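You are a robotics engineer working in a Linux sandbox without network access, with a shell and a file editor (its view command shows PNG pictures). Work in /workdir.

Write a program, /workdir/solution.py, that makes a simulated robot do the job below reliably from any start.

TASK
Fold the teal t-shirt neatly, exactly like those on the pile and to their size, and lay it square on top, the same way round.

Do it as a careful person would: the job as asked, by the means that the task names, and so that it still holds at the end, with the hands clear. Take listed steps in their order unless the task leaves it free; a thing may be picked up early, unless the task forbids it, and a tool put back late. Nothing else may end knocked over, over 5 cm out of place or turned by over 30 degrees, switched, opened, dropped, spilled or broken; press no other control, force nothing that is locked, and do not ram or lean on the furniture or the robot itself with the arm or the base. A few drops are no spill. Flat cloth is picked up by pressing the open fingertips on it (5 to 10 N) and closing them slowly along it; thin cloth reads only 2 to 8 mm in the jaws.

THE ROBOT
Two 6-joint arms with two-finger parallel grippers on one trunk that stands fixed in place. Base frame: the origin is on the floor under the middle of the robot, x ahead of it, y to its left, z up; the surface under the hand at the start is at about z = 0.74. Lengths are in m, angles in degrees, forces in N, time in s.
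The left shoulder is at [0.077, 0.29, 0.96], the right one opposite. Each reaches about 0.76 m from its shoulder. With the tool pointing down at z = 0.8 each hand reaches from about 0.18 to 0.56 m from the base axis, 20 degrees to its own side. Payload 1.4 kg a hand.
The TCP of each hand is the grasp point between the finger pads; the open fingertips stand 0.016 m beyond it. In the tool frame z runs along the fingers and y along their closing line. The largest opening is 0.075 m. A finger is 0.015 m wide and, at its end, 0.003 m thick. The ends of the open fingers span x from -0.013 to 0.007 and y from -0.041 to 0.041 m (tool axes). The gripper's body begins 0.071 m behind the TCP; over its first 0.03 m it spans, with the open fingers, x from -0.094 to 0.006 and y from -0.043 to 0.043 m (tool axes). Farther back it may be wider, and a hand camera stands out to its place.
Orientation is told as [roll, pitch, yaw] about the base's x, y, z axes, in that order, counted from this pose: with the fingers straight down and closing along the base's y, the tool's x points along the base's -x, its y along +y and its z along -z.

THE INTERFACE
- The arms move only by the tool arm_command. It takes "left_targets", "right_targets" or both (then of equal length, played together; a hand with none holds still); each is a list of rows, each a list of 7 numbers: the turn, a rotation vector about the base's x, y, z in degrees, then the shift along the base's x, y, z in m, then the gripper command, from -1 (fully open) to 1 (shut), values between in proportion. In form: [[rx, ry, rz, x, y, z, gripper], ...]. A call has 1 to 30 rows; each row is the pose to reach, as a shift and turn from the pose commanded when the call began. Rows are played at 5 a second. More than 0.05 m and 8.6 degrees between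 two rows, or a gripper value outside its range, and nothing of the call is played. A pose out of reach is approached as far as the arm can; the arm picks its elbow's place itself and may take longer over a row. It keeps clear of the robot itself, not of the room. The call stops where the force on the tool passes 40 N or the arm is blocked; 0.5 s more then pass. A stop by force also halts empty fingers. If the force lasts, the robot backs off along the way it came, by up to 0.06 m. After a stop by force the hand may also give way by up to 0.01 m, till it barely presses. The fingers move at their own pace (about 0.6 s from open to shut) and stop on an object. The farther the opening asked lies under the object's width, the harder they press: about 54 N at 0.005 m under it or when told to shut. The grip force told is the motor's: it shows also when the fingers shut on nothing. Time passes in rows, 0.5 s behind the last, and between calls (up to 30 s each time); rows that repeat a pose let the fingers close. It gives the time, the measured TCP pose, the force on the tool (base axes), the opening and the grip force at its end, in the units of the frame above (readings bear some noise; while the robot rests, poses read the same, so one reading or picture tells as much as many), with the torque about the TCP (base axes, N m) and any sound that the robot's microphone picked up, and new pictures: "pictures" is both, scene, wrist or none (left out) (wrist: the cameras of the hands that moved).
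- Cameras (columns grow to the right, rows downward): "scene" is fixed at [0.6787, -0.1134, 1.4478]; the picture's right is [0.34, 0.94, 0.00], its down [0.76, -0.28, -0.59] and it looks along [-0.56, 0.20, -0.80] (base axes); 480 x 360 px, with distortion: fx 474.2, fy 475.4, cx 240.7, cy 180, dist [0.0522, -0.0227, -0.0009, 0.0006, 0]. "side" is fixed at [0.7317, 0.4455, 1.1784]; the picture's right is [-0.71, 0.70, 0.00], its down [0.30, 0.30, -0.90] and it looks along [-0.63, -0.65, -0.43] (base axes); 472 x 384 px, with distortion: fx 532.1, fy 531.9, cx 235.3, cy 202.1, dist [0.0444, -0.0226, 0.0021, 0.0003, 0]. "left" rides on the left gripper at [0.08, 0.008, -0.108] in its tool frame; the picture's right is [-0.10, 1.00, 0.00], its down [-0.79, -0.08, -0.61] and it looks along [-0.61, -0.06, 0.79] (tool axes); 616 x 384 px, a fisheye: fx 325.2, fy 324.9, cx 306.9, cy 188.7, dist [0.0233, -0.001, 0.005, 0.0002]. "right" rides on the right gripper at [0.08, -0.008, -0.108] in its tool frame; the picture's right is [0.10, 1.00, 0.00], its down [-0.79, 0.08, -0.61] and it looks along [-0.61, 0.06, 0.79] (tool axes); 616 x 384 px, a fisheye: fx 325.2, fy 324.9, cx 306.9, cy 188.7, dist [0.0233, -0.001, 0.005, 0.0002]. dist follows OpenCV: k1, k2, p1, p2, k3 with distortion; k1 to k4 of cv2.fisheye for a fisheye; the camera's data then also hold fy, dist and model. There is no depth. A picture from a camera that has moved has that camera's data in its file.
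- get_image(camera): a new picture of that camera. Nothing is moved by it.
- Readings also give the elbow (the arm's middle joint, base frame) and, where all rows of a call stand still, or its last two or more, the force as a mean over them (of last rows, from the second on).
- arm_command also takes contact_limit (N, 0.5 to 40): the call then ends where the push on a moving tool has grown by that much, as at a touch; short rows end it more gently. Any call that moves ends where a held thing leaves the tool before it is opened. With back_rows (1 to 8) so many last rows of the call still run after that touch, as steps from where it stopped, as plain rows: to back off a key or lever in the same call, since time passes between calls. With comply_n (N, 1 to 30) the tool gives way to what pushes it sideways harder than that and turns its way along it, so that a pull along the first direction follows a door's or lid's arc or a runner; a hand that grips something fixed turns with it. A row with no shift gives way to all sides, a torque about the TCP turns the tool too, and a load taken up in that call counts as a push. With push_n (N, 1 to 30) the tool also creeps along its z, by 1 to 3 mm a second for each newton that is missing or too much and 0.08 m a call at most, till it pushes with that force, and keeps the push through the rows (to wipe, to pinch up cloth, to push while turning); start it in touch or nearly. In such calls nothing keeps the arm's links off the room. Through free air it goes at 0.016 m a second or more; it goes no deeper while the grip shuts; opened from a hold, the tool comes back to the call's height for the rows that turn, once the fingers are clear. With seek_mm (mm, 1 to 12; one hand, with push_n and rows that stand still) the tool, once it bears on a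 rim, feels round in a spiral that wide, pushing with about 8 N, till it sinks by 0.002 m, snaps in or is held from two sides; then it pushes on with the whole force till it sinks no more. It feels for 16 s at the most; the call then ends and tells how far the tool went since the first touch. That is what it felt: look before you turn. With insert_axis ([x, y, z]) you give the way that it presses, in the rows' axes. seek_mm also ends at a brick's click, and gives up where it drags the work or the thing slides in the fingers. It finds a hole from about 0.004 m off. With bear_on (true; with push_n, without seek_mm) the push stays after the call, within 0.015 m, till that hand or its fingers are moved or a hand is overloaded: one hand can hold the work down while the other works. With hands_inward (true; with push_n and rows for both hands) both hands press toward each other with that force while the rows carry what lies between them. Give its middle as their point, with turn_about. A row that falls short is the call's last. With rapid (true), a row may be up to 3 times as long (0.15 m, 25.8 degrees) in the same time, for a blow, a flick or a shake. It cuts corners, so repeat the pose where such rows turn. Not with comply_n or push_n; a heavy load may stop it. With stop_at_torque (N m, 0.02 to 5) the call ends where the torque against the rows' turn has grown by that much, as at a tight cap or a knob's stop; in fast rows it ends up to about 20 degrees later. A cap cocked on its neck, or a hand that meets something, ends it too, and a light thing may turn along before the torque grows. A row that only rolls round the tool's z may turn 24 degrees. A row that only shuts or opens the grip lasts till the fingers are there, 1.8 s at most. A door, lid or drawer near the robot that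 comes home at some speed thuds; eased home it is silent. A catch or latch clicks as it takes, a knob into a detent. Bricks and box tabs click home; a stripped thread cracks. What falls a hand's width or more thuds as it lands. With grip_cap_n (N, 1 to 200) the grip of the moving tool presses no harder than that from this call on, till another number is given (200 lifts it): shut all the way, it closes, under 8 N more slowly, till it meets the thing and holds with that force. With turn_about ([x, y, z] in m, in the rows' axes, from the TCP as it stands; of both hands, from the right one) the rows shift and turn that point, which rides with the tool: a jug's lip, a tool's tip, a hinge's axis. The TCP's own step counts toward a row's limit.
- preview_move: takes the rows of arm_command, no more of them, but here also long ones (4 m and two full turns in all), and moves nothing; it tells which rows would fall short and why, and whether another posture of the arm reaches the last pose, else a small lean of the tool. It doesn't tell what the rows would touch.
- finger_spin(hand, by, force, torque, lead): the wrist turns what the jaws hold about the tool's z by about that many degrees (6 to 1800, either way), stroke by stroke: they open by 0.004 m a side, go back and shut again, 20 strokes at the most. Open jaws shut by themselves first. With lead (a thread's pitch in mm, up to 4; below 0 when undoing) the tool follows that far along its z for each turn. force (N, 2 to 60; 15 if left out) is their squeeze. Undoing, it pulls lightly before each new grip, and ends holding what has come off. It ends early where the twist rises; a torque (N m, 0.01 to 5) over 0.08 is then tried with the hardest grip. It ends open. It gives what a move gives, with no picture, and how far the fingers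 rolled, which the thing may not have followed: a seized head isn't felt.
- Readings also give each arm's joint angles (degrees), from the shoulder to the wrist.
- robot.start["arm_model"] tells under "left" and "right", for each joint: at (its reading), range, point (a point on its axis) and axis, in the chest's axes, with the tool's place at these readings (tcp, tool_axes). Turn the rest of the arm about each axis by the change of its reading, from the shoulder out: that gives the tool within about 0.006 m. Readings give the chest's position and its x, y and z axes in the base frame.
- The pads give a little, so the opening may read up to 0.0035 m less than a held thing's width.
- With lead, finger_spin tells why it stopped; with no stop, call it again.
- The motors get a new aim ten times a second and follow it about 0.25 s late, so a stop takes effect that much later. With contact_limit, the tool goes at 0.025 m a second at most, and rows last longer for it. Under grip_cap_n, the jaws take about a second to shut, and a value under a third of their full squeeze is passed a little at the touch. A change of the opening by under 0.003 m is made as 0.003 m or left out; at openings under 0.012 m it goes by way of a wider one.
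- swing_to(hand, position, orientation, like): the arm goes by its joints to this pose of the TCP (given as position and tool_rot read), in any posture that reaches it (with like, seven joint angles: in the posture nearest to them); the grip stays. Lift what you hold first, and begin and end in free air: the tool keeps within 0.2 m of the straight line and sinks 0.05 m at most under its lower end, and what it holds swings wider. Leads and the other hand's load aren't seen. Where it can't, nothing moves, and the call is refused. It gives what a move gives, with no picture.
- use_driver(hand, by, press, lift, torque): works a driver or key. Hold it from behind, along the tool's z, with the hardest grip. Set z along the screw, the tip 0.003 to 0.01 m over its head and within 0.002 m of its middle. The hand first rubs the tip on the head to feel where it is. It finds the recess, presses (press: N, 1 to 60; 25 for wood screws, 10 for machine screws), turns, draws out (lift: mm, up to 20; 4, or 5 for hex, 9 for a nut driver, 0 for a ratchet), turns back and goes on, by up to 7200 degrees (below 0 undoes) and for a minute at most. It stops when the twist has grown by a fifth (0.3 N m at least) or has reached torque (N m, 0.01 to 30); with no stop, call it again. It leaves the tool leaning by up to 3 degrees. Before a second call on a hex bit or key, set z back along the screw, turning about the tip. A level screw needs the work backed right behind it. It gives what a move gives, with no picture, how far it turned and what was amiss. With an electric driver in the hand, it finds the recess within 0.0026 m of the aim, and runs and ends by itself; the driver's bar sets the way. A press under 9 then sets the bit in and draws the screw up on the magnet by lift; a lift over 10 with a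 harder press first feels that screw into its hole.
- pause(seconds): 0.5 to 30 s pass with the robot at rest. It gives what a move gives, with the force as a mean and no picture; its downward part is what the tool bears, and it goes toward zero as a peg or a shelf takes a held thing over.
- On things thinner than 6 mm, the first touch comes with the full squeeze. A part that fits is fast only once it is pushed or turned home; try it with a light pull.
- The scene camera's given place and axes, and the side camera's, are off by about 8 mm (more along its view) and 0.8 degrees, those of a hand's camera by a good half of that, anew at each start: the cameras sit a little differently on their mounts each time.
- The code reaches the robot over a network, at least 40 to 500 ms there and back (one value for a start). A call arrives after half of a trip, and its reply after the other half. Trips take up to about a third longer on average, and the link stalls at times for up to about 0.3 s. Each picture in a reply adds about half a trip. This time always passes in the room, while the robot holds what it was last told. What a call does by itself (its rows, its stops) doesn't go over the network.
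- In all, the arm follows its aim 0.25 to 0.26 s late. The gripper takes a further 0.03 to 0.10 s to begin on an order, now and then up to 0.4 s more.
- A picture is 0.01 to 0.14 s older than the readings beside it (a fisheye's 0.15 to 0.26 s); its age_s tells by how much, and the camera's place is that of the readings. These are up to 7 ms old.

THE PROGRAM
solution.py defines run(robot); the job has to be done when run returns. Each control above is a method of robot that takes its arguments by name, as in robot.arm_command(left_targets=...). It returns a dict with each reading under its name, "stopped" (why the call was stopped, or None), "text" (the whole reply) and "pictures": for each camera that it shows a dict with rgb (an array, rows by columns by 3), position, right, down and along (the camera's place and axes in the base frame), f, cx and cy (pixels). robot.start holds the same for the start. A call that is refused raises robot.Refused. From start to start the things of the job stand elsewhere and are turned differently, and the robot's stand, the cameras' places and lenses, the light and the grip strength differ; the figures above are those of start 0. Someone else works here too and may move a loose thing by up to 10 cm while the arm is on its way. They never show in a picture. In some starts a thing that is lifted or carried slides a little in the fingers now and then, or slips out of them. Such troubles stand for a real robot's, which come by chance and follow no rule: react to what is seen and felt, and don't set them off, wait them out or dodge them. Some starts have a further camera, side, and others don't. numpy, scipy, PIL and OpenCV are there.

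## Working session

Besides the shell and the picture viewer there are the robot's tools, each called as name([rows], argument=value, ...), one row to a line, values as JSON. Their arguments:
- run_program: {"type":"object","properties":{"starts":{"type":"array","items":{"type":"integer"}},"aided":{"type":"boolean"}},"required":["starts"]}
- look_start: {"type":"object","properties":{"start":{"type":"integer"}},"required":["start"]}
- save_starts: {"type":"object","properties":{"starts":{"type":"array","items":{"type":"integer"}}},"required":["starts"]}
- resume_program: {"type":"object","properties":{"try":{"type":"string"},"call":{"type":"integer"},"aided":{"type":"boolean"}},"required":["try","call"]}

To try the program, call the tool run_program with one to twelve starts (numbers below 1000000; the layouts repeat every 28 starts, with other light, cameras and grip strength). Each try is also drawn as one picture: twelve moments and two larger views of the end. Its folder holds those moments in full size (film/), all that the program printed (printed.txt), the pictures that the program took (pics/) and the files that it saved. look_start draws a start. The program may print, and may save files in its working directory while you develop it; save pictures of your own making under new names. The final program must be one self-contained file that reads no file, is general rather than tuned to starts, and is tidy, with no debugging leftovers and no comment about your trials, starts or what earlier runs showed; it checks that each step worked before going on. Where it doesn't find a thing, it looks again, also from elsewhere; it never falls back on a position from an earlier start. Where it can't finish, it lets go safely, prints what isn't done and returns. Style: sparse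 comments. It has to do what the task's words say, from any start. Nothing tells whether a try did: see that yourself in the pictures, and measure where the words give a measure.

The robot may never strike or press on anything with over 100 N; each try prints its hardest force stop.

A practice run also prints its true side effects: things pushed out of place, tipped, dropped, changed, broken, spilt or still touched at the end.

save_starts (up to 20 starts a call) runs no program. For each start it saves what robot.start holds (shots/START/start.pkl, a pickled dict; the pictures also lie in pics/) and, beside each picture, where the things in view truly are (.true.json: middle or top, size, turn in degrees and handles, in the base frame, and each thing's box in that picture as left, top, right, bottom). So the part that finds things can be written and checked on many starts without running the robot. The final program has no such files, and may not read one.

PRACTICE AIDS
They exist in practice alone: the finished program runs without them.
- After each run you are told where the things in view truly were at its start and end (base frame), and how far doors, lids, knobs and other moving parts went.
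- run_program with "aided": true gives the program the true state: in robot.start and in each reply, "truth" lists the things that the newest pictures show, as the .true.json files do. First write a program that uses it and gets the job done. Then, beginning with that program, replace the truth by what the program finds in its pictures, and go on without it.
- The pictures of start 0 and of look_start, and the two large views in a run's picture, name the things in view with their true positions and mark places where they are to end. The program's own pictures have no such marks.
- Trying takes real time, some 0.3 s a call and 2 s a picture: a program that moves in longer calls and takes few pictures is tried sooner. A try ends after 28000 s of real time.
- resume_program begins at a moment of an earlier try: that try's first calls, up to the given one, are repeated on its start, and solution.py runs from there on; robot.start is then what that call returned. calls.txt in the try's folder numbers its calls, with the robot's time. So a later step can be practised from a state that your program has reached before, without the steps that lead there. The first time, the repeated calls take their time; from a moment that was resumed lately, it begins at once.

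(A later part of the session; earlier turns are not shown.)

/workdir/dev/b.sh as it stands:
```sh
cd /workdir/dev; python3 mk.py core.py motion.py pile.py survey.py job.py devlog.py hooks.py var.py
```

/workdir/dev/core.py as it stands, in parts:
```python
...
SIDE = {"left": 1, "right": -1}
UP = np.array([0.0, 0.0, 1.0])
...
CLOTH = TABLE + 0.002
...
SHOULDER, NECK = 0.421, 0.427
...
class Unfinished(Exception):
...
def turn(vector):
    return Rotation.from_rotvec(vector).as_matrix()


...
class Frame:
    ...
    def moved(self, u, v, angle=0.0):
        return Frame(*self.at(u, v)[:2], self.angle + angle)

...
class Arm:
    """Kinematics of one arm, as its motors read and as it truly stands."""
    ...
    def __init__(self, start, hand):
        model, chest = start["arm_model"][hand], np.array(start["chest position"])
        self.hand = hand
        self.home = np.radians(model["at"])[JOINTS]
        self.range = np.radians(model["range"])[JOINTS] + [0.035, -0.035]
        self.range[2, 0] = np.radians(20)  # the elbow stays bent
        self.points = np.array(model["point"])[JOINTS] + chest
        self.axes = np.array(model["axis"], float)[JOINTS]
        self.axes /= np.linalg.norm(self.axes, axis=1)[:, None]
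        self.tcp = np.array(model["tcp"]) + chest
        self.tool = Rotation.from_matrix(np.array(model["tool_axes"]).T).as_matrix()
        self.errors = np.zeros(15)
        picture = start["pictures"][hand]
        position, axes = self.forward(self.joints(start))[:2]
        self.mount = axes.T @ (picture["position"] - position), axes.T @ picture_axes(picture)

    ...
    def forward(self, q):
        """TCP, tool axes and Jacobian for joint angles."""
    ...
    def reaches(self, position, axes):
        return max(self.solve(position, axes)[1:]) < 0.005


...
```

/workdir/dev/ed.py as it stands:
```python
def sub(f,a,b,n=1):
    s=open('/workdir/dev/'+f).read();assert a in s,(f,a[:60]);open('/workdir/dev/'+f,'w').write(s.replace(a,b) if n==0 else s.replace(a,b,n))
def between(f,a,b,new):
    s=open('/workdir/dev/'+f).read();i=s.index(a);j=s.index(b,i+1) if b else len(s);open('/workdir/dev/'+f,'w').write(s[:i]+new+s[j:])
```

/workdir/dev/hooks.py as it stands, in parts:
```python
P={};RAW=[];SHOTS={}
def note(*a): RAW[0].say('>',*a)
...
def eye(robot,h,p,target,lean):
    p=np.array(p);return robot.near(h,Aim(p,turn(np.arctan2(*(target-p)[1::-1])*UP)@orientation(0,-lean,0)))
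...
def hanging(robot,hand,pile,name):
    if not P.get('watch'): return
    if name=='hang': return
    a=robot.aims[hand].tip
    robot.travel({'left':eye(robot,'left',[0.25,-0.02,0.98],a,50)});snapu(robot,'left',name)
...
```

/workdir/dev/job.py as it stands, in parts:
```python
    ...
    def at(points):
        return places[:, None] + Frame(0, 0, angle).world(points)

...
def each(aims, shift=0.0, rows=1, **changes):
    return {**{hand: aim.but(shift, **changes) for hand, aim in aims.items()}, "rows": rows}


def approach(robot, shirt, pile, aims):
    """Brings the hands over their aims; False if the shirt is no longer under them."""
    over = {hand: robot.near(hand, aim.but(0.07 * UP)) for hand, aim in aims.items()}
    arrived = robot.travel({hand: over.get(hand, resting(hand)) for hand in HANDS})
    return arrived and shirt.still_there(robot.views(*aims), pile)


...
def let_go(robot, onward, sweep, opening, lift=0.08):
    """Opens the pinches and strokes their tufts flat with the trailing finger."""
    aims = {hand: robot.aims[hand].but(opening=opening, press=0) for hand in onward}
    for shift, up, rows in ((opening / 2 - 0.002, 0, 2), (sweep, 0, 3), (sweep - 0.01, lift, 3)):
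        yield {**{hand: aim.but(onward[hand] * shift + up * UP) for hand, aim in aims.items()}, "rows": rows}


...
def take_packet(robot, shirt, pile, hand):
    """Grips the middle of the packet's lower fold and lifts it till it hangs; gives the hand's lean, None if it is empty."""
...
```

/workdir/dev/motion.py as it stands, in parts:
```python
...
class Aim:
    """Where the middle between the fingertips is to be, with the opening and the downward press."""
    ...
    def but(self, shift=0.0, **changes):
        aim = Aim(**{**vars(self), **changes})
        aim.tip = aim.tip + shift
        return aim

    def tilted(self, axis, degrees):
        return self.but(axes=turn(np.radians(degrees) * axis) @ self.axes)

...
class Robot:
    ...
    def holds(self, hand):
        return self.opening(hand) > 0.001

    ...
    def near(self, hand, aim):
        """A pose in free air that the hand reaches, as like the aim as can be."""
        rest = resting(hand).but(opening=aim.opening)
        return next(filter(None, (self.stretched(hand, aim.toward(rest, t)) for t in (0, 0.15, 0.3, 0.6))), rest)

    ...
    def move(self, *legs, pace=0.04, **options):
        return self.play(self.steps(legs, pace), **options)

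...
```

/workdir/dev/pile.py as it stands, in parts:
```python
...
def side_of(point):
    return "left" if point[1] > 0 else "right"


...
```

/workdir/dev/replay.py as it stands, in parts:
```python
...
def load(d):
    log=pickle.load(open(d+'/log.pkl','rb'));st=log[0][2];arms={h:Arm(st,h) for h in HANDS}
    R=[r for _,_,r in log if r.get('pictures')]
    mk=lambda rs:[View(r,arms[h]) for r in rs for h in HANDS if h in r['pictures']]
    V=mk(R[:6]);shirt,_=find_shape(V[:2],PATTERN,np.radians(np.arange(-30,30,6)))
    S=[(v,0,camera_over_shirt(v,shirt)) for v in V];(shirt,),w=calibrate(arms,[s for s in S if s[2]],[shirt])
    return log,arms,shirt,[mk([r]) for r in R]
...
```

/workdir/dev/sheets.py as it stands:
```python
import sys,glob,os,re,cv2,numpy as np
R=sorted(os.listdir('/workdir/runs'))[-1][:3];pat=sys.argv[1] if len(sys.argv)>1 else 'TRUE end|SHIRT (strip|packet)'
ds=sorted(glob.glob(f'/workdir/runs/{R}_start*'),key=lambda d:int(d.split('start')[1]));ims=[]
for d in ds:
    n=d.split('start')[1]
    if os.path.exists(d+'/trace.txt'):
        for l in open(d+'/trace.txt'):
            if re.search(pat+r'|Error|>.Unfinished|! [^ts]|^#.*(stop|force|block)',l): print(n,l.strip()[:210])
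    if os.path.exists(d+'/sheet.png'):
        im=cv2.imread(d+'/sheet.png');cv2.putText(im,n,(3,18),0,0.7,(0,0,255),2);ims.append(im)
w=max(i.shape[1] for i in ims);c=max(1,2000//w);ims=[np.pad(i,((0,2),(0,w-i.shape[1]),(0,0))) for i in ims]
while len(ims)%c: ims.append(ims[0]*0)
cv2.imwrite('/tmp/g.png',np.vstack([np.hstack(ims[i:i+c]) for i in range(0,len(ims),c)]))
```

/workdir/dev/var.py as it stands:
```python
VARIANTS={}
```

View /tmp/a.png

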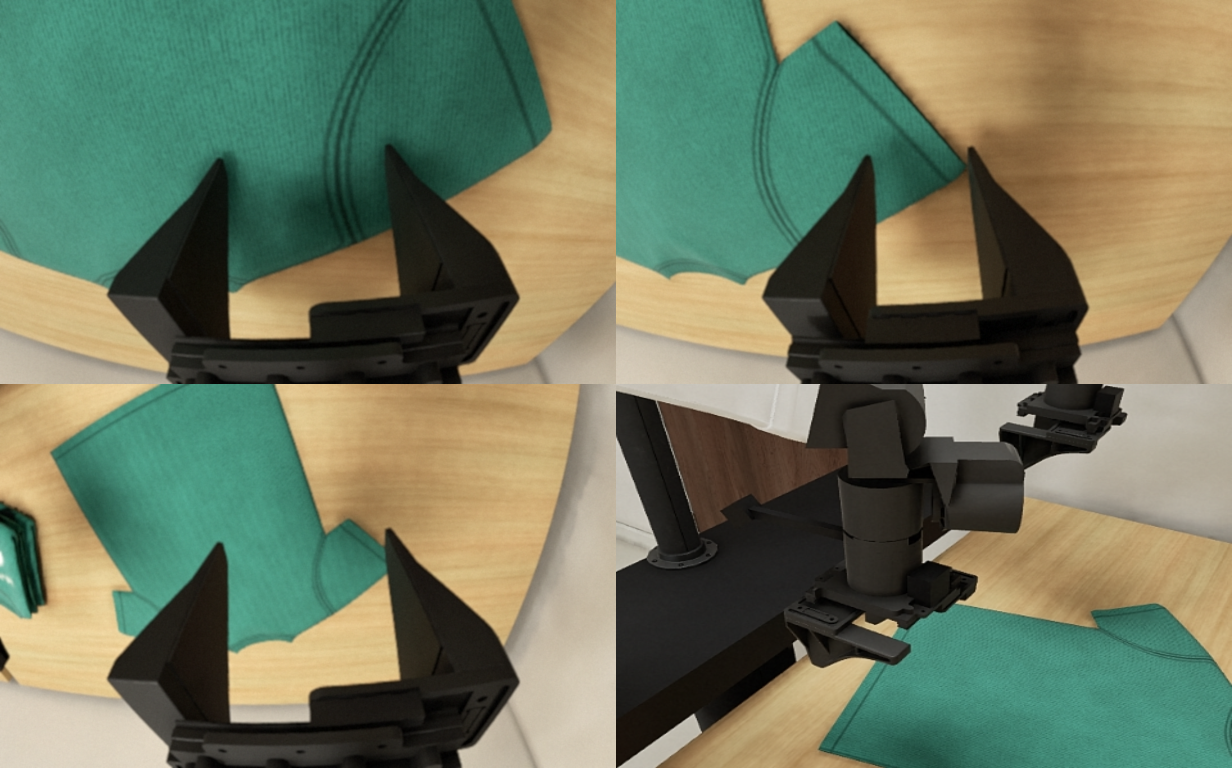

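```bash
cd /workdir && cat > /tmp/el4.py <<'E'
import pickle,numpy as np,sys,cv2
exec(open('dev/core.py').read())
np.set_printoptions(suppress=True,precision=3,linewidth=200)
S=pickle.load(open('shots/7/start.pkl','rb'))
A=Arm(S,'left');print(A.points,A.axes,A.tcp,np.degrees(A.home))
for e in range(0,60,5):
    q=np.radians([0,60,e,60,90,0]);p,ax,J=A.forward(q)
    # wrist pitch point
    axes, shift, pts = np.eye(3), np.zeros(3), []
    for point, step in zip(A.points, turn(A.axes * (q - A.home)[:, None])):
        pts.append(axes @ point + shift); shift, axes = shift + axes @ (point - step @ point), axes @ step
    print(e,np.linalg.norm(pts[3]-pts[1]).round(4),np.linalg.svd(J)[1][-1].round(4))
E
python3 /tmp/el4.py
```

```text
[[0.06  0.3   0.919]
 [0.08  0.296 0.96 ]
 [0.115 0.289 1.222]
 [0.359 0.238 1.264]
 [0.398 0.229 1.19 ]
 [0.36  0.237 1.155]] [[ 0.     0.    -1.   ]
 [ 0.204  0.979  0.   ]
 [ 0.204  0.979  0.   ]
 [ 0.204  0.979  0.   ]
 [ 0.979 -0.204  0.013]
 [-0.011  0.009  1.   ]] [0.317 0.236 1.023] [11.79  7.9  86.2  85.17 89.61 11.78]
0 0.5125 0.0246
5 0.5147 0.0156
10 0.516 0.0067
15 0.5162 0.0022
20 0.5155 0.0111
25 0.5138 0.02
30 0.5111 0.0288
35 0.5074 0.0376
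40 0.5028 0.0463
45 0.4972 0.0548
50 0.4906 0.0633
55 0.4832 0.0717
```

```bash
cd /workdir/dev && python3 - <<'E'
from ed import *
sub('core.py','np.radians(20)  # the elbow stays bent','np.radians(38)  # a straighter elbow upsets the arm')
E
python3 sheets.py '^> TRUE end' | grep TRUE
```

```text
0 > TRUE end top 0.853 c [-10, -4] neck [96, 11] cor [[-102, -96], [99, -78], [94, 68], [-94, 83]] own [[81, 42], [53, -35], [27, 20], [18, -61]] 0.26 pile [-10.   1.] 0.042
1 > TRUE end top 0.855 c [13, 15] neck [113, 13] cor [[128, -24], [110, 100], [-87, 81], [-58, -81]] own [[100, 87], [50, -5], [67, 23], [81, -20]] 0.24 pile [-4.  1.] 0.036
2 > TRUE end top 0.843 c [3, 10] neck [107, 48] cor [[-63, -91], [128, -40], [92, 111], [-113, 60]] own [[73, 107], [127, -20], [27, 40], [53, -38]] 0.25 pile [ 3. -0.] 0.028
7 > TRUE end top 0.851 c [8, 4] neck [116, -10] cor [[118, -56], [115, 70], [-92, 77], [-77, -89]] own [[87, 66], [44, -25], [54, 29], [68, -48]] 0.25 pile [-10.  -2.] 0.04
10 > TRUE end top 0.855 c [17, 1] neck [109, -11] cor [[-71, -84], [121, -55], [121, 78], [-80, 78]] own [[111, 63], [63, -24], [60, 4], [80, -38]] 0.25 pile [-4. -6.] 0.038
25 > TRUE end top 0.848 c [22, -2] neck [107, -64] cor [[137, -62], [102, 100], [-73, 75], [-56, -87]] own [[98, 32], [44, -24], [129, -12], [111, 17]] 0.25 pile [-4.  1.] 0.038
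```

View /tmp/g.png

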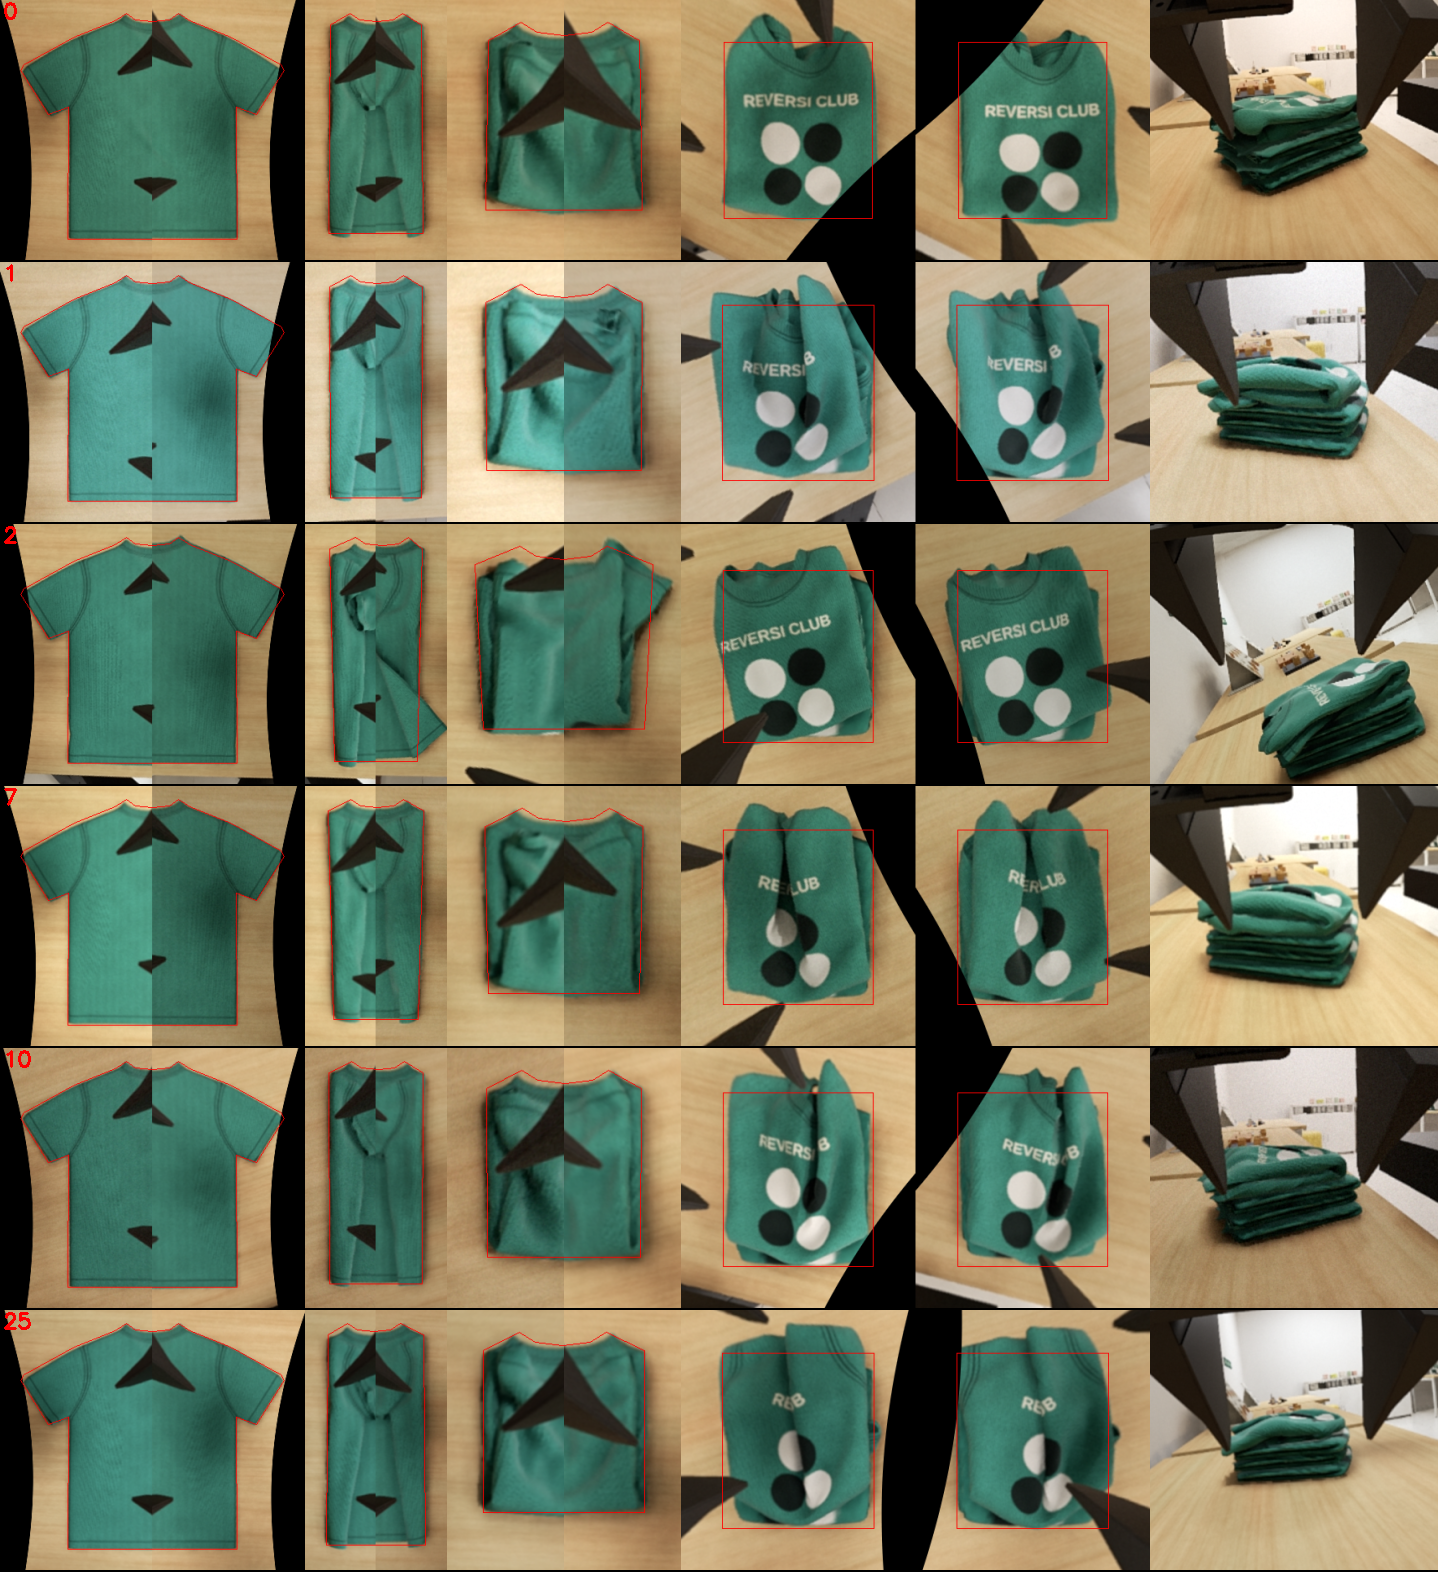

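```bash
cd /workdir/dev && cp job.py old/job_020.py && python3 - <<'E'
from ed import *
between('job.py','def take_packet','def fold_and_stack','''def take_packet(robot, shirt, pile, hand, frame, yaw):
    """Grips the packet's edge at a frame that points into it; gives the hand's lean, None if it is empty."""
    span = P.get("w", 0.06)
    onward, across, tilt = frame.axes[:, 0], frame.axes[:, 1], P.get("rho", 20)
    closing = turn(-np.radians(tilt) * across) @ onward
    bite = span * closing @ onward * P.get("deep", 0.85)
    for lean in range(0, 43, 3):
        tool = Aim(frame.at(0, 0, CLOTH + 0.005 * np.sin(np.radians(lean))), frame.tool(yaw, lean)).tilted(-across, tilt)
        if robot.reaches(hand, tool.but(onward * bite)):
            break
    wide, shut = tool.but(closing * span / 2 - 0.003 * onward, opening=span), tool.but(onward * bite, opening=0)
    behind = {hand: wide.but(-0.012 * onward)}
    note("pick lean", lean)  # dev
    if not approach(robot, shirt, pile, behind):
        return None
    done = robot.move(each(behind, 0.008 * UP, 3), each(behind, rows=2, press=3), {hand: wide.but(press=3), "rows": 2}, {},
                      {hand: shut.but(press=3), "rows": 5}, {"rows": 2})
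    if not done or not robot.holds(hand):
        robot.move({hand: wide, "rows": 3}, each(behind, 0.1 * UP))
        return None
    return lean


def lay_path(robot, pile, hand, frame, yaw, lean, depth):
    """Poses that trail the hanging packet from beyond the pile's one edge to the other, which the frame marks."""
    path, scale = [], depth / 0.215
    for u, z, wanted in P.get("path", [(.28, .24, 10), (.26, .20, 10), (.20, .12, 25), (.13, .06, 30), (.07, .035, 30), (.015, .02, 30)]):
        choices = sorted(((tilt, spin, less) for tilt in range(-10, 81, 5) for spin in range(-20, 21, 10) for less in range(-40, 41, 10)),
                         key=lambda c: abs(c[0] - wanted) + 3 * abs(c[1]) + 2 * abs(c[2]))
        aims = (Aim(frame.at(u * scale, 0, pile.top + max(z * scale, 0.02)), frame.tool(yaw, lean * P.get("keep", 1) - less), 0).tilted(-frame.axes[:, 1], tilt).tilted(UP, spin)
                for tilt, spin, less in choices)
        path.append(next((aim for aim in aims if robot.reaches(hand, aim, pile.top)), None))
        if path[-1] is None:
            raise Unfinished("the pile is out of reach")
    note("lay", [np.degrees(np.arcsin(a.axes[:, 2] @ frame.axes[:, :2])).round().tolist() for a in path])  # dev
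    return path


def carry(robot, shirt, pile):
    hand = side_of(pile.middle)
    side, (crease, low, high, _) = SIDE[hand], shirt.sizes
    if P.get("edge", "side") == "side":
        u, half = (NECK - crease) / 2 + P.get("gu", 0), (low + high) / 2
        grip_frame, yaw, depth = shirt.frame.moved(crease + u, side * half, -side * np.pi / 2), 90 * side, 2 * half
        goal = pile.frame.moved(pile.size[0] / 2 + P.get("gu", 0), -side * half, side * np.pi / 2)
    else:
        grip_frame, yaw, depth, goal = shirt.frame.moved(crease, 0), -90 * side, NECK - crease, pile.frame
    lean = take_packet(robot, shirt, pile, hand, grip_frame, yaw)
    if lean is None:
        return False
    path = lay_path(robot, pile, hand, goal, -yaw, lean, depth)
    grip, height = robot.aims[hand].but(press=0), path[0].tip[2] + 0.015
    base = robot.arms[hand].points[0]
    inward = (base - grip.tip) * [1, 1, 0]
    upright = Aim(grip.tip, grip_frame.tool(yaw, lean * P.get("keep", 1)), 0)
    lifted = [robot.near(hand, upright.but(shift)) for shift in (0.13 * UP, (height - grip.tip[2]) * UP + 0.1 * inward / np.linalg.norm(inward))]
    robot.move({hand: grip.but(0.03 * UP), "rows": 2}, *[{hand: aim} for aim in lifted])
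    between = (lifted[1].tip + path[0].tip) / 2
    between += (base - between) * [1, 1, 0] * max(0, 1 - 0.42 / np.linalg.norm((base - between)[:2]))
    turned = robot.near(hand, Aim(between, pile.frame.tool(0, lean * P.get("keep", 1)), 0))
    robot.move({hand: turned}, {hand: path[0]}, pace=0.035)
    hanging(robot, hand, pile, "ready")  # dev
    robot.move(*[{hand: aim} for aim in path[1:]], pace=P.get("pace", 0.049))
    robot.move(*let_go(robot, {hand: -goal.axes[:, 0]}, 0.04, 0.035, 0.1))
    return True


''')
open('var.py','w').write('VARIANTS={None:dict(watch=1,w=0.065,rho=25),1:dict(keep=0),10:dict(keep=0),25:dict(keep=0)}\n')
E
./b.sh
```

```text
40 keys
```

run_program(starts=[0,1,7,10,19,25], aided=true)

```text
start 0: the program ran to its end; ended at 156 s after 62 calls; force stops 0; side effects: none; picture: runs/021_start0/film.png
truly, at the start (base frame, m): teal t-shirt middle [0.448, 0.027, 0.742], its own corners (two of the hem, then the upper outer ends) [[0.228, -0.154, 0.742], [0.206, 0.178, 0.742], [0.545, 0.287, 0.743], [0.58, -0.217, 0.743]], the middle of its top edge [0.65, 0.041, 0.742], 100% lying open; folded teal t-shirt middle [0.368, -0.428, 0.792], turned -64.0 degrees; folded teal t-shirt middle [0.378, -0.43, 0.771], turned -63.0 degrees; folded teal t-shirt middle [0.37, -0.428, 0.75], turned -66.0 degrees
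truly, at the end (base frame, m): teal t-shirt middle [0.373, -0.433, 0.819], its own corners (two of the hem, then the upper outer ends) [[0.417, -0.382, 0.807], [0.442, -0.469, 0.808], [0.449, -0.393, 0.805], [0.4, -0.461, 0.821]], the middle of its top edge [0.47, -0.389, 0.804], 27% lying open; folded teal t-shirt middle [0.368, -0.428, 0.792], turned -64.0 degrees; folded teal t-shirt middle [0.378, -0.43, 0.771], turned -63.0 degrees; folded teal t-shirt middle [0.37, -0.428, 0.75], turned -66.0 degrees

start 1: the program ran to its end; ended at 125 s after 53 calls; force stops 0; side effects: prize tee is still touched; picture: runs/021_start1/film.png
truly, at the start (base frame, m): teal t-shirt middle [0.503, 0.077, 0.742], its own corners (two of the hem, then the upper outer ends) [[0.309, -0.132, 0.742], [0.243, 0.195, 0.742], [0.566, 0.347, 0.743], [0.665, -0.148, 0.743]], the middle of its top edge [0.702, 0.117, 0.742], 100% lying open; folded teal t-shirt middle [0.385, -0.306, 0.792], turned -118.0 degrees; folded teal t-shirt middle [0.391, -0.308, 0.771], turned -117.0 degrees; folded teal t-shirt middle [0.388, -0.301, 0.75], turned -119.0 degrees
truly, at the end (base frame, m): teal t-shirt middle [0.357, -0.295, 0.82], its own corners (two of the hem, then the upper outer ends) [[0.455, -0.338, 0.812], [0.336, -0.34, 0.807], [0.34, -0.263, 0.803], [0.344, -0.344, 0.815]], the middle of its top edge [0.449, -0.373, 0.816], 27% lying open; folded teal t-shirt middle [0.385, -0.306, 0.792], turned -118.0 degrees; folded teal t-shirt middle [0.391, -0.308, 0.771], turned -117.0 degrees; folded teal t-shirt middle [0.388, -0.301, 0.75], turned -119.0 degrees
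<run_path>.Unfinished: the right hand cannot reach [ 0.43 -0.21  0.92]

start 7: the program ran to its end; ended at 161 s after 62 calls; force stops 0; side effects: none; picture: runs/021_start7/film.png
truly, at the start (base frame, m): teal t-shirt middle [0.464, 0.094, 0.742], its own corners (two of the hem, then the upper outer ends) [[0.279, -0.124, 0.742], [0.199, 0.199, 0.742], [0.515, 0.366, 0.743], [0.636, -0.124, 0.743]], the middle of its top edge [0.661, 0.142, 0.742], 100% lying open; folded teal t-shirt middle [0.432, -0.331, 0.792], turned -116.0 degrees; folded teal t-shirt middle [0.438, -0.333, 0.771], turned -114.0 degrees; folded teal t-shirt middle [0.435, -0.325, 0.75], turned -117.0 degrees
truly, at the end (base frame, m): teal t-shirt middle [0.419, -0.329, 0.815], its own corners (two of the hem, then the upper outer ends) [[0.538, -0.333, 0.804], [0.456, -0.4, 0.807], [0.436, -0.316, 0.803], [0.415, -0.37, 0.812]], the middle of its top edge [0.523, -0.379, 0.806], 30% lying open; folded teal t-shirt middle [0.432, -0.331, 0.792], turned -116.0 degrees; folded teal t-shirt middle [0.438, -0.333, 0.771], turned -114.0 degrees; folded teal t-shirt middle [0.435, -0.325, 0.75], turned -117.0 degrees

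start 10: the program ran to its end; ended at 135 s after 55 calls; force stops 0; side effects: none; picture: runs/021_start10/film.png
truly, at the start (base frame, m): teal t-shirt middle [0.484, 0.074, 0.742], its own corners (two of the hem, then the upper outer ends) [[0.213, -0.015, 0.742], [0.313, 0.302, 0.742], [0.669, 0.28, 0.743], [0.517, -0.201, 0.743]], the middle of its top edge [0.677, 0.013, 0.742], 100% lying open; folded teal t-shirt middle [0.34, -0.431, 0.792], turned -76.0 degrees; folded teal t-shirt middle [0.351, -0.427, 0.771], turned -75.0 degrees; folded teal t-shirt middle [0.344, -0.422, 0.75], turned -77.0 degrees
truly, at the end (base frame, m): teal t-shirt middle [0.326, -0.434, 0.821], its own corners (two of the hem, then the upper outer ends) [[0.404, -0.399, 0.812], [0.389, -0.507, 0.809], [0.369, -0.414, 0.803], [0.337, -0.486, 0.826]], the middle of its top edge [0.42, -0.431, 0.804], 24% lying open; folded teal t-shirt middle [0.34, -0.431, 0.792], turned -76.0 degrees; folded teal t-shirt middle [0.351, -0.427, 0.771], turned -75.0 degrees; folded teal t-shirt middle [0.344, -0.422, 0.75], turned -77.0 degrees

start 19: the program ran to its end; ended at 150 s after 56 calls; force stops 0; side effects: none; picture: runs/021_start19/film.png
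truly, at the start (base frame, m): teal t-shirt middle [0.486, -0.007, 0.742], its own corners (two of the hem, then the upper outer ends) [[0.239, -0.149, 0.742], [0.273, 0.182, 0.742], [0.626, 0.233, 0.743], [0.575, -0.27, 0.743]], the middle of its top edge [0.688, -0.027, 0.742], 100% lying open; folded teal t-shirt middle [0.295, -0.397, 0.792], turned -90.0 degrees; folded teal t-shirt middle [0.308, -0.398, 0.771], turned -89.0 degrees; folded teal t-shirt middle [0.3, -0.395, 0.75], turned -91.0 degrees
truly, at the end (base frame, m): teal t-shirt middle [0.298, -0.398, 0.818], its own corners (two of the hem, then the upper outer ends) [[0.396, -0.347, 0.806], [0.369, -0.478, 0.807], [0.362, -0.427, 0.811], [0.303, -0.436, 0.819]], the middle of its top edge [0.402, -0.392, 0.807], 28% lying open; folded teal t-shirt middle [0.295, -0.397, 0.792], turned -90.0 degrees; folded teal t-shirt middle [0.308, -0.398, 0.771], turned -89.0 degrees; folded teal t-shirt middle [0.3, -0.395, 0.75], turned -91.0 degrees

start 25: the program ran to its end; ended at 164 s after 62 calls; force stops 0; side effects: none; picture: runs/021_start25/film.png
truly, at the start (base frame, m): teal t-shirt middle [0.423, -0.094, 0.742], its own corners (two of the hem, then the upper outer ends) [[0.223, -0.298, 0.742], [0.167, 0.031, 0.742], [0.493, 0.174, 0.743], [0.579, -0.323, 0.743]], the middle of its top edge [0.623, -0.06, 0.742], 100% lying open; folded teal t-shirt middle [0.469, -0.533, 0.792], turned -109.0 degrees; folded teal t-shirt middle [0.477, -0.54, 0.771], turned -107.0 degrees; folded teal t-shirt middle [0.472, -0.531, 0.75], turned -110.0 degrees
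truly, at the end (base frame, m): teal t-shirt middle [0.466, -0.526, 0.819], its own corners (two of the hem, then the upper outer ends) [[0.561, -0.528, 0.81], [0.497, -0.621, 0.809], [0.506, -0.524, 0.803], [0.467, -0.571, 0.839]], the middle of its top edge [0.554, -0.581, 0.805], 27% lying open; folded teal t-shirt middle [0.469, -0.533, 0.792], turned -109.0 degrees; folded teal t-shirt middle [0.477, -0.54, 0.771], turned -108.0 degrees; folded teal t-shirt middle [0.472, -0.531, 0.75], turned -110.0 degrees
```

```bash
cd /workdir/dev && python3 sheets.py '^> (TRUE end|lay|pick|side r)'
```

```text
0 > side right 0.045 37.0 12.0
0 > pick lean 9
0 > lay [[10.0, 9.0], [10.0, 9.0], [25.0, 9.0], [30.0, 9.0], [30.0, 9.0], [30.0, 9.0]]
0 > TRUE end top 0.868 c [2, -7] neck [109, -10] cor [[-99, -74], [90, -126], [102, 81], [-72, 85]] own [[64, 20], [49, -69], [88, -4], [14, -44]] 0.27 pile [-10.   3.] 0.036
1 > side right 0.045 51.0 15.0
1 > pick lean 21
1 > lay [[10.0, 0.0], [10.0, 0.0], [25.0, 0.0], [30.0, 0.0], [30.0, 0.0], [30.0, 0.0]]
1 <run_path>.Unfinished: the right hand cannot reach [ 0.43 -0.21  0.92]
7 > side right 0.045 48.0 18.0
7 > pick lean 18
7 > lay [[10.0, 18.0], [10.0, 18.0], [24.0, 18.0], [28.0, 18.0], [28.0, 18.0], [28.0, 18.0]]
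7 > TRUE end top 0.851 c [-13, -4] neck [103, -3] cor [[89, -105], [104, 79], [-87, 100], [-115, -99]] own [[96, 45], [52, -51], [-3, 15], [2, -43]] 0.3 pile [-15.  -7.] 0.026
10 > side right 0.045 47.0 3.0
10 > pick lean 21
10 > lay [[15.0, -0.0], [10.0, 0.0], [25.0, 0.0], [30.0, -0.0], [30.0, -0.0], [30.0, -0.0]]
10 > TRUE end top 0.889 c [-14, 0] neck [78, -19] cor [[35, -125], [95, 63], [-40, 106], [-118, -65]] own [[70, 16], [29, -86], [32, 9], [-16, -53]] 0.24 pile [-3. -6.] 0.048
19 > side right 0.045 35.0 6.0
19 > pick lean 6
19 > lay [[10.0, 6.0], [10.0, 6.0], [25.0, 6.0], [30.0, 6.0], [30.0, 6.0], [30.0, 6.0]]
19 > TRUE end top 0.864 c [3, -1] neck [107, 5] cor [[93, -111], [101, 92], [-82, 92], [-82, -75]] own [[101, 50], [74, -81], [67, -30], [8, -39]] 0.28 pile [-9.  0.] 0.038
25 > side right 0.045 29.0 9.0
25 > pick lean 6
25 > lay [[19.0, 20.0], [9.0, 20.0], [35.0, -0.0], [30.0, -0.0], [30.0, -0.0], [30.0, -0.0]]
25 > TRUE end top 0.854 c [-5, 6] neck [96, -18] cor [[90, -98], [88, 96], [-85, 105], [-84, -90]] own [[85, 35], [55, -74], [32, 21], [10, -37]] 0.27 pile [-4.  2.] 0.038
```

View /tmp/g.png

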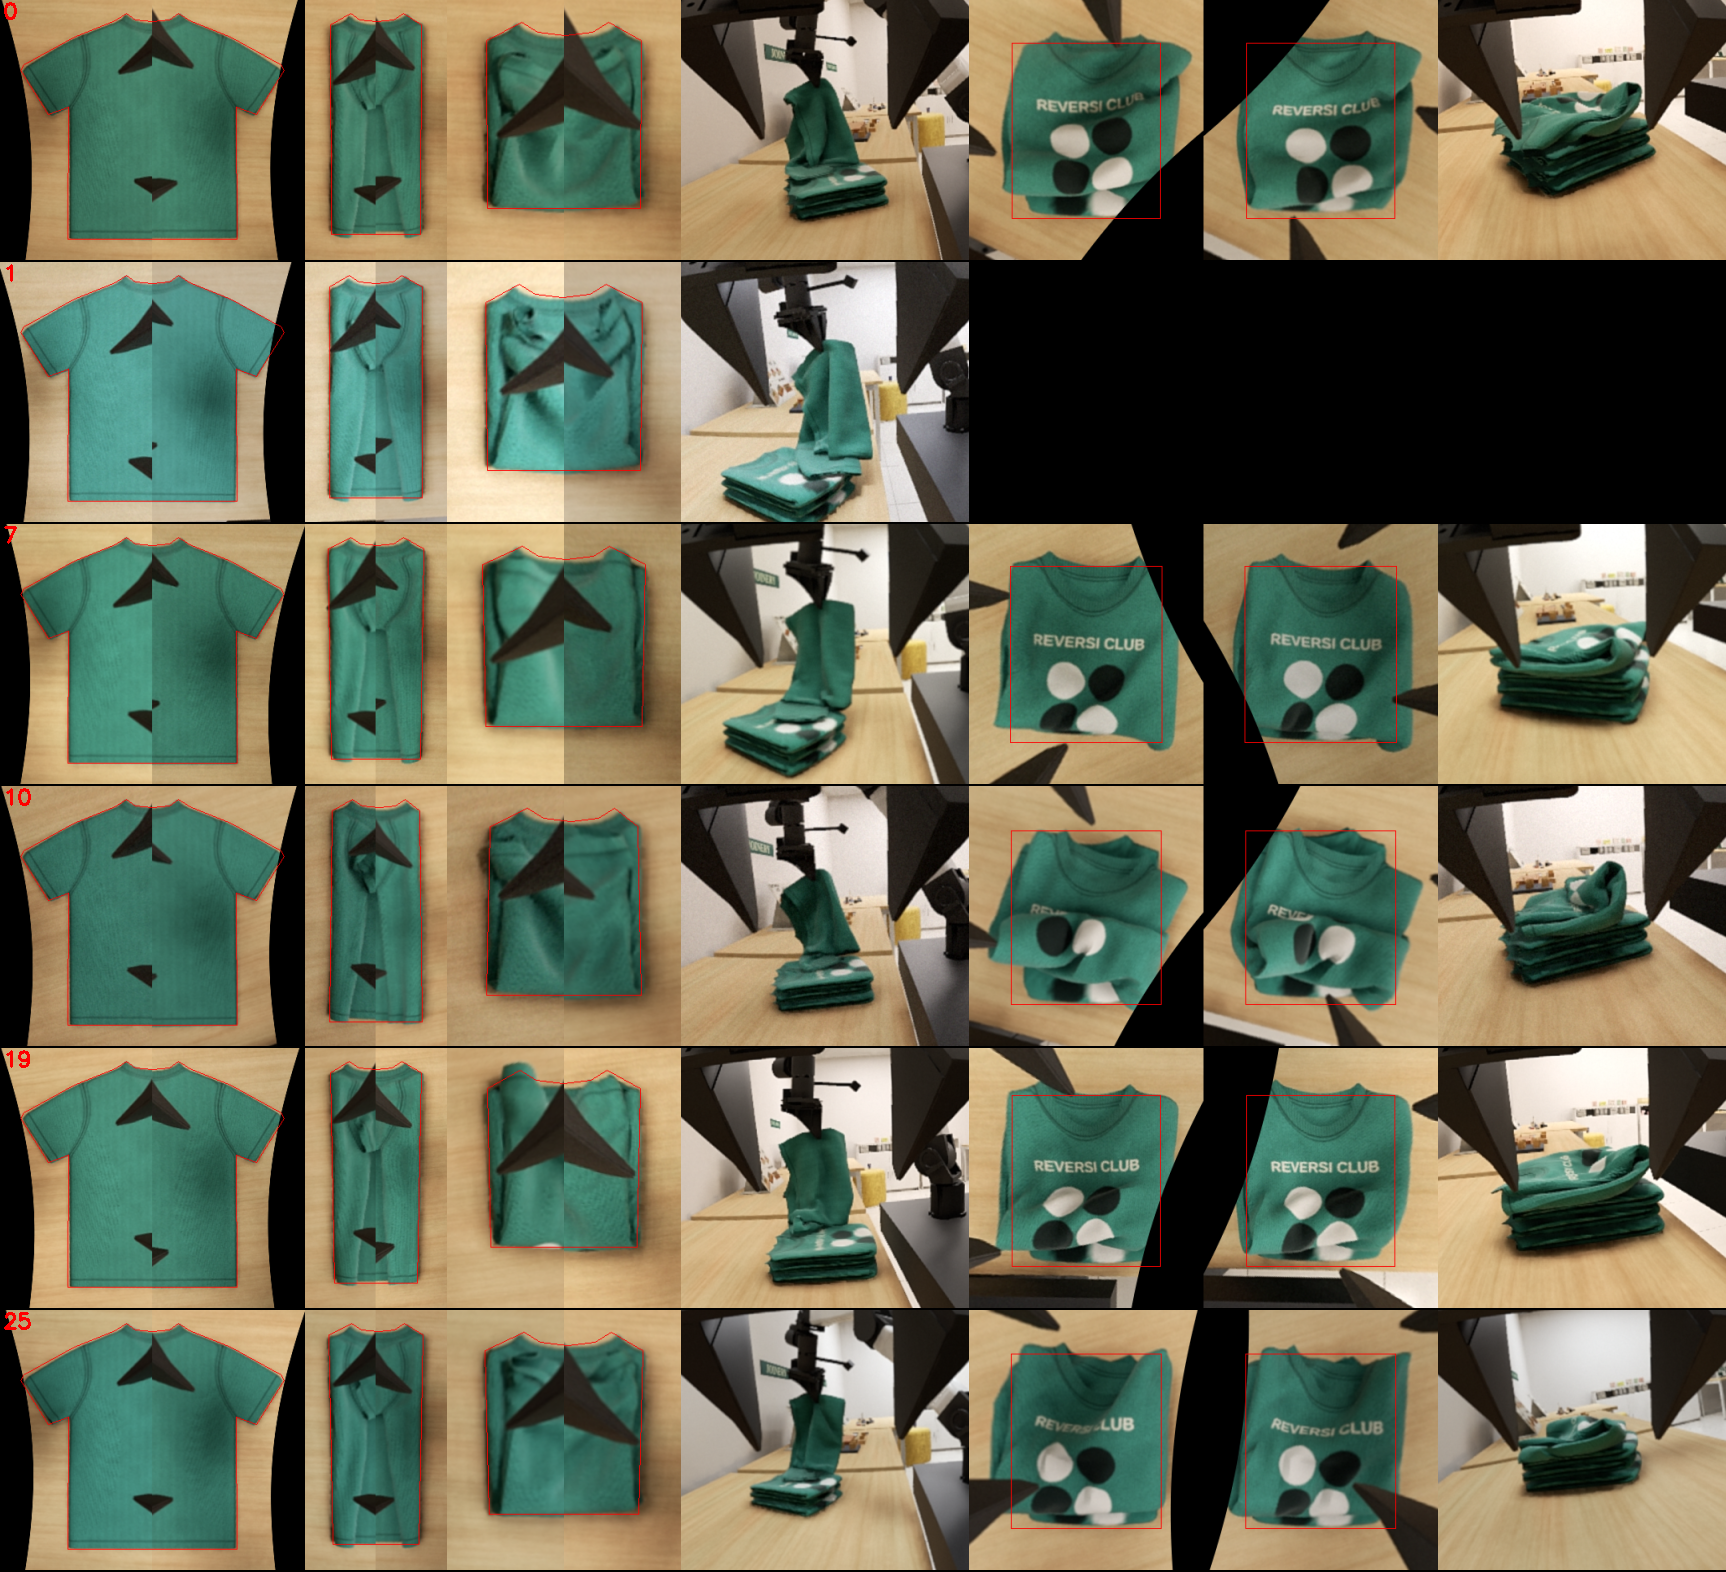

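```bash
cd /workdir/runs && ls | cut -c1-3 | uniq -c | tr '\n' ' '; for r in 014 015 016 017 018; do d=$(ls -d ${r}_* | head -1); echo $d $(ls $d | tr '\n' ' '); grep -h "^VARIANTS" $d/solution.py | cut -c1-900; done
```

```text
      1 002       1 004       1 005       3 006       4 007       4 008       4 009      12 011      12 012       6 013       6 014       6 015       6 016      10 017      10 018       6 019       6 020       6 021 014_start101 a1.png a2.png a3.png b1.png b2.png b3.png c1.png c2.png c3.png calls.txt film film.png log.pkl pics printed.txt solution.py top.png trace.txt
015_start101 calls.txt film film.png log.pkl pics printed.txt solution.py strip.png top.png trace.txt
016_start101 b1.png b2.png b3.png c1.png c2.png c3.png c4.png calls.txt film film.png last.png log.pkl pics printed.txt solution.py top.png trace.txt
017_start101 calls.txt film film.png log.pkl pics printed.txt solution.py strip.png top.png trace.txt
018_start0 calls.txt film film.png log.pkl pics printed.txt solution.py trace.txt
```

```bash
cd /workdir/runs && grep -h -A8 "^VARIANTS\|^V=" 016_start101/solution.py | cut -c1-400 | head -12; python3 - <<'E'
import cv2,glob,numpy as np
rows=[]
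for d in sorted(glob.glob('016_*'),key=lambda d:int(d.split('start')[1])):
    ims=[cv2.imread(f'{d}/{n}.png') for n in 'b1 b2 b3 c1 c2 c3 c4 top'.split()]
    ims=[cv2.resize(i,(int(i.shape[1]*200/i.shape[0]),200),interpolation=cv2.INTER_AREA) for i in ims if i is not None]
    r=np.hstack(ims);cv2.putText(r,d[9:],(3,18),0,0.7,(0,0,255),2);rows.append(r)
w=max(r.shape[1] for r in rows);cv2.imwrite('/tmp/a.png',np.vstack([np.pad(r,((0,2),(0,w-r.shape[1]),(0,0))) for r in rows]));print(w)
E
```

```text
2120
```

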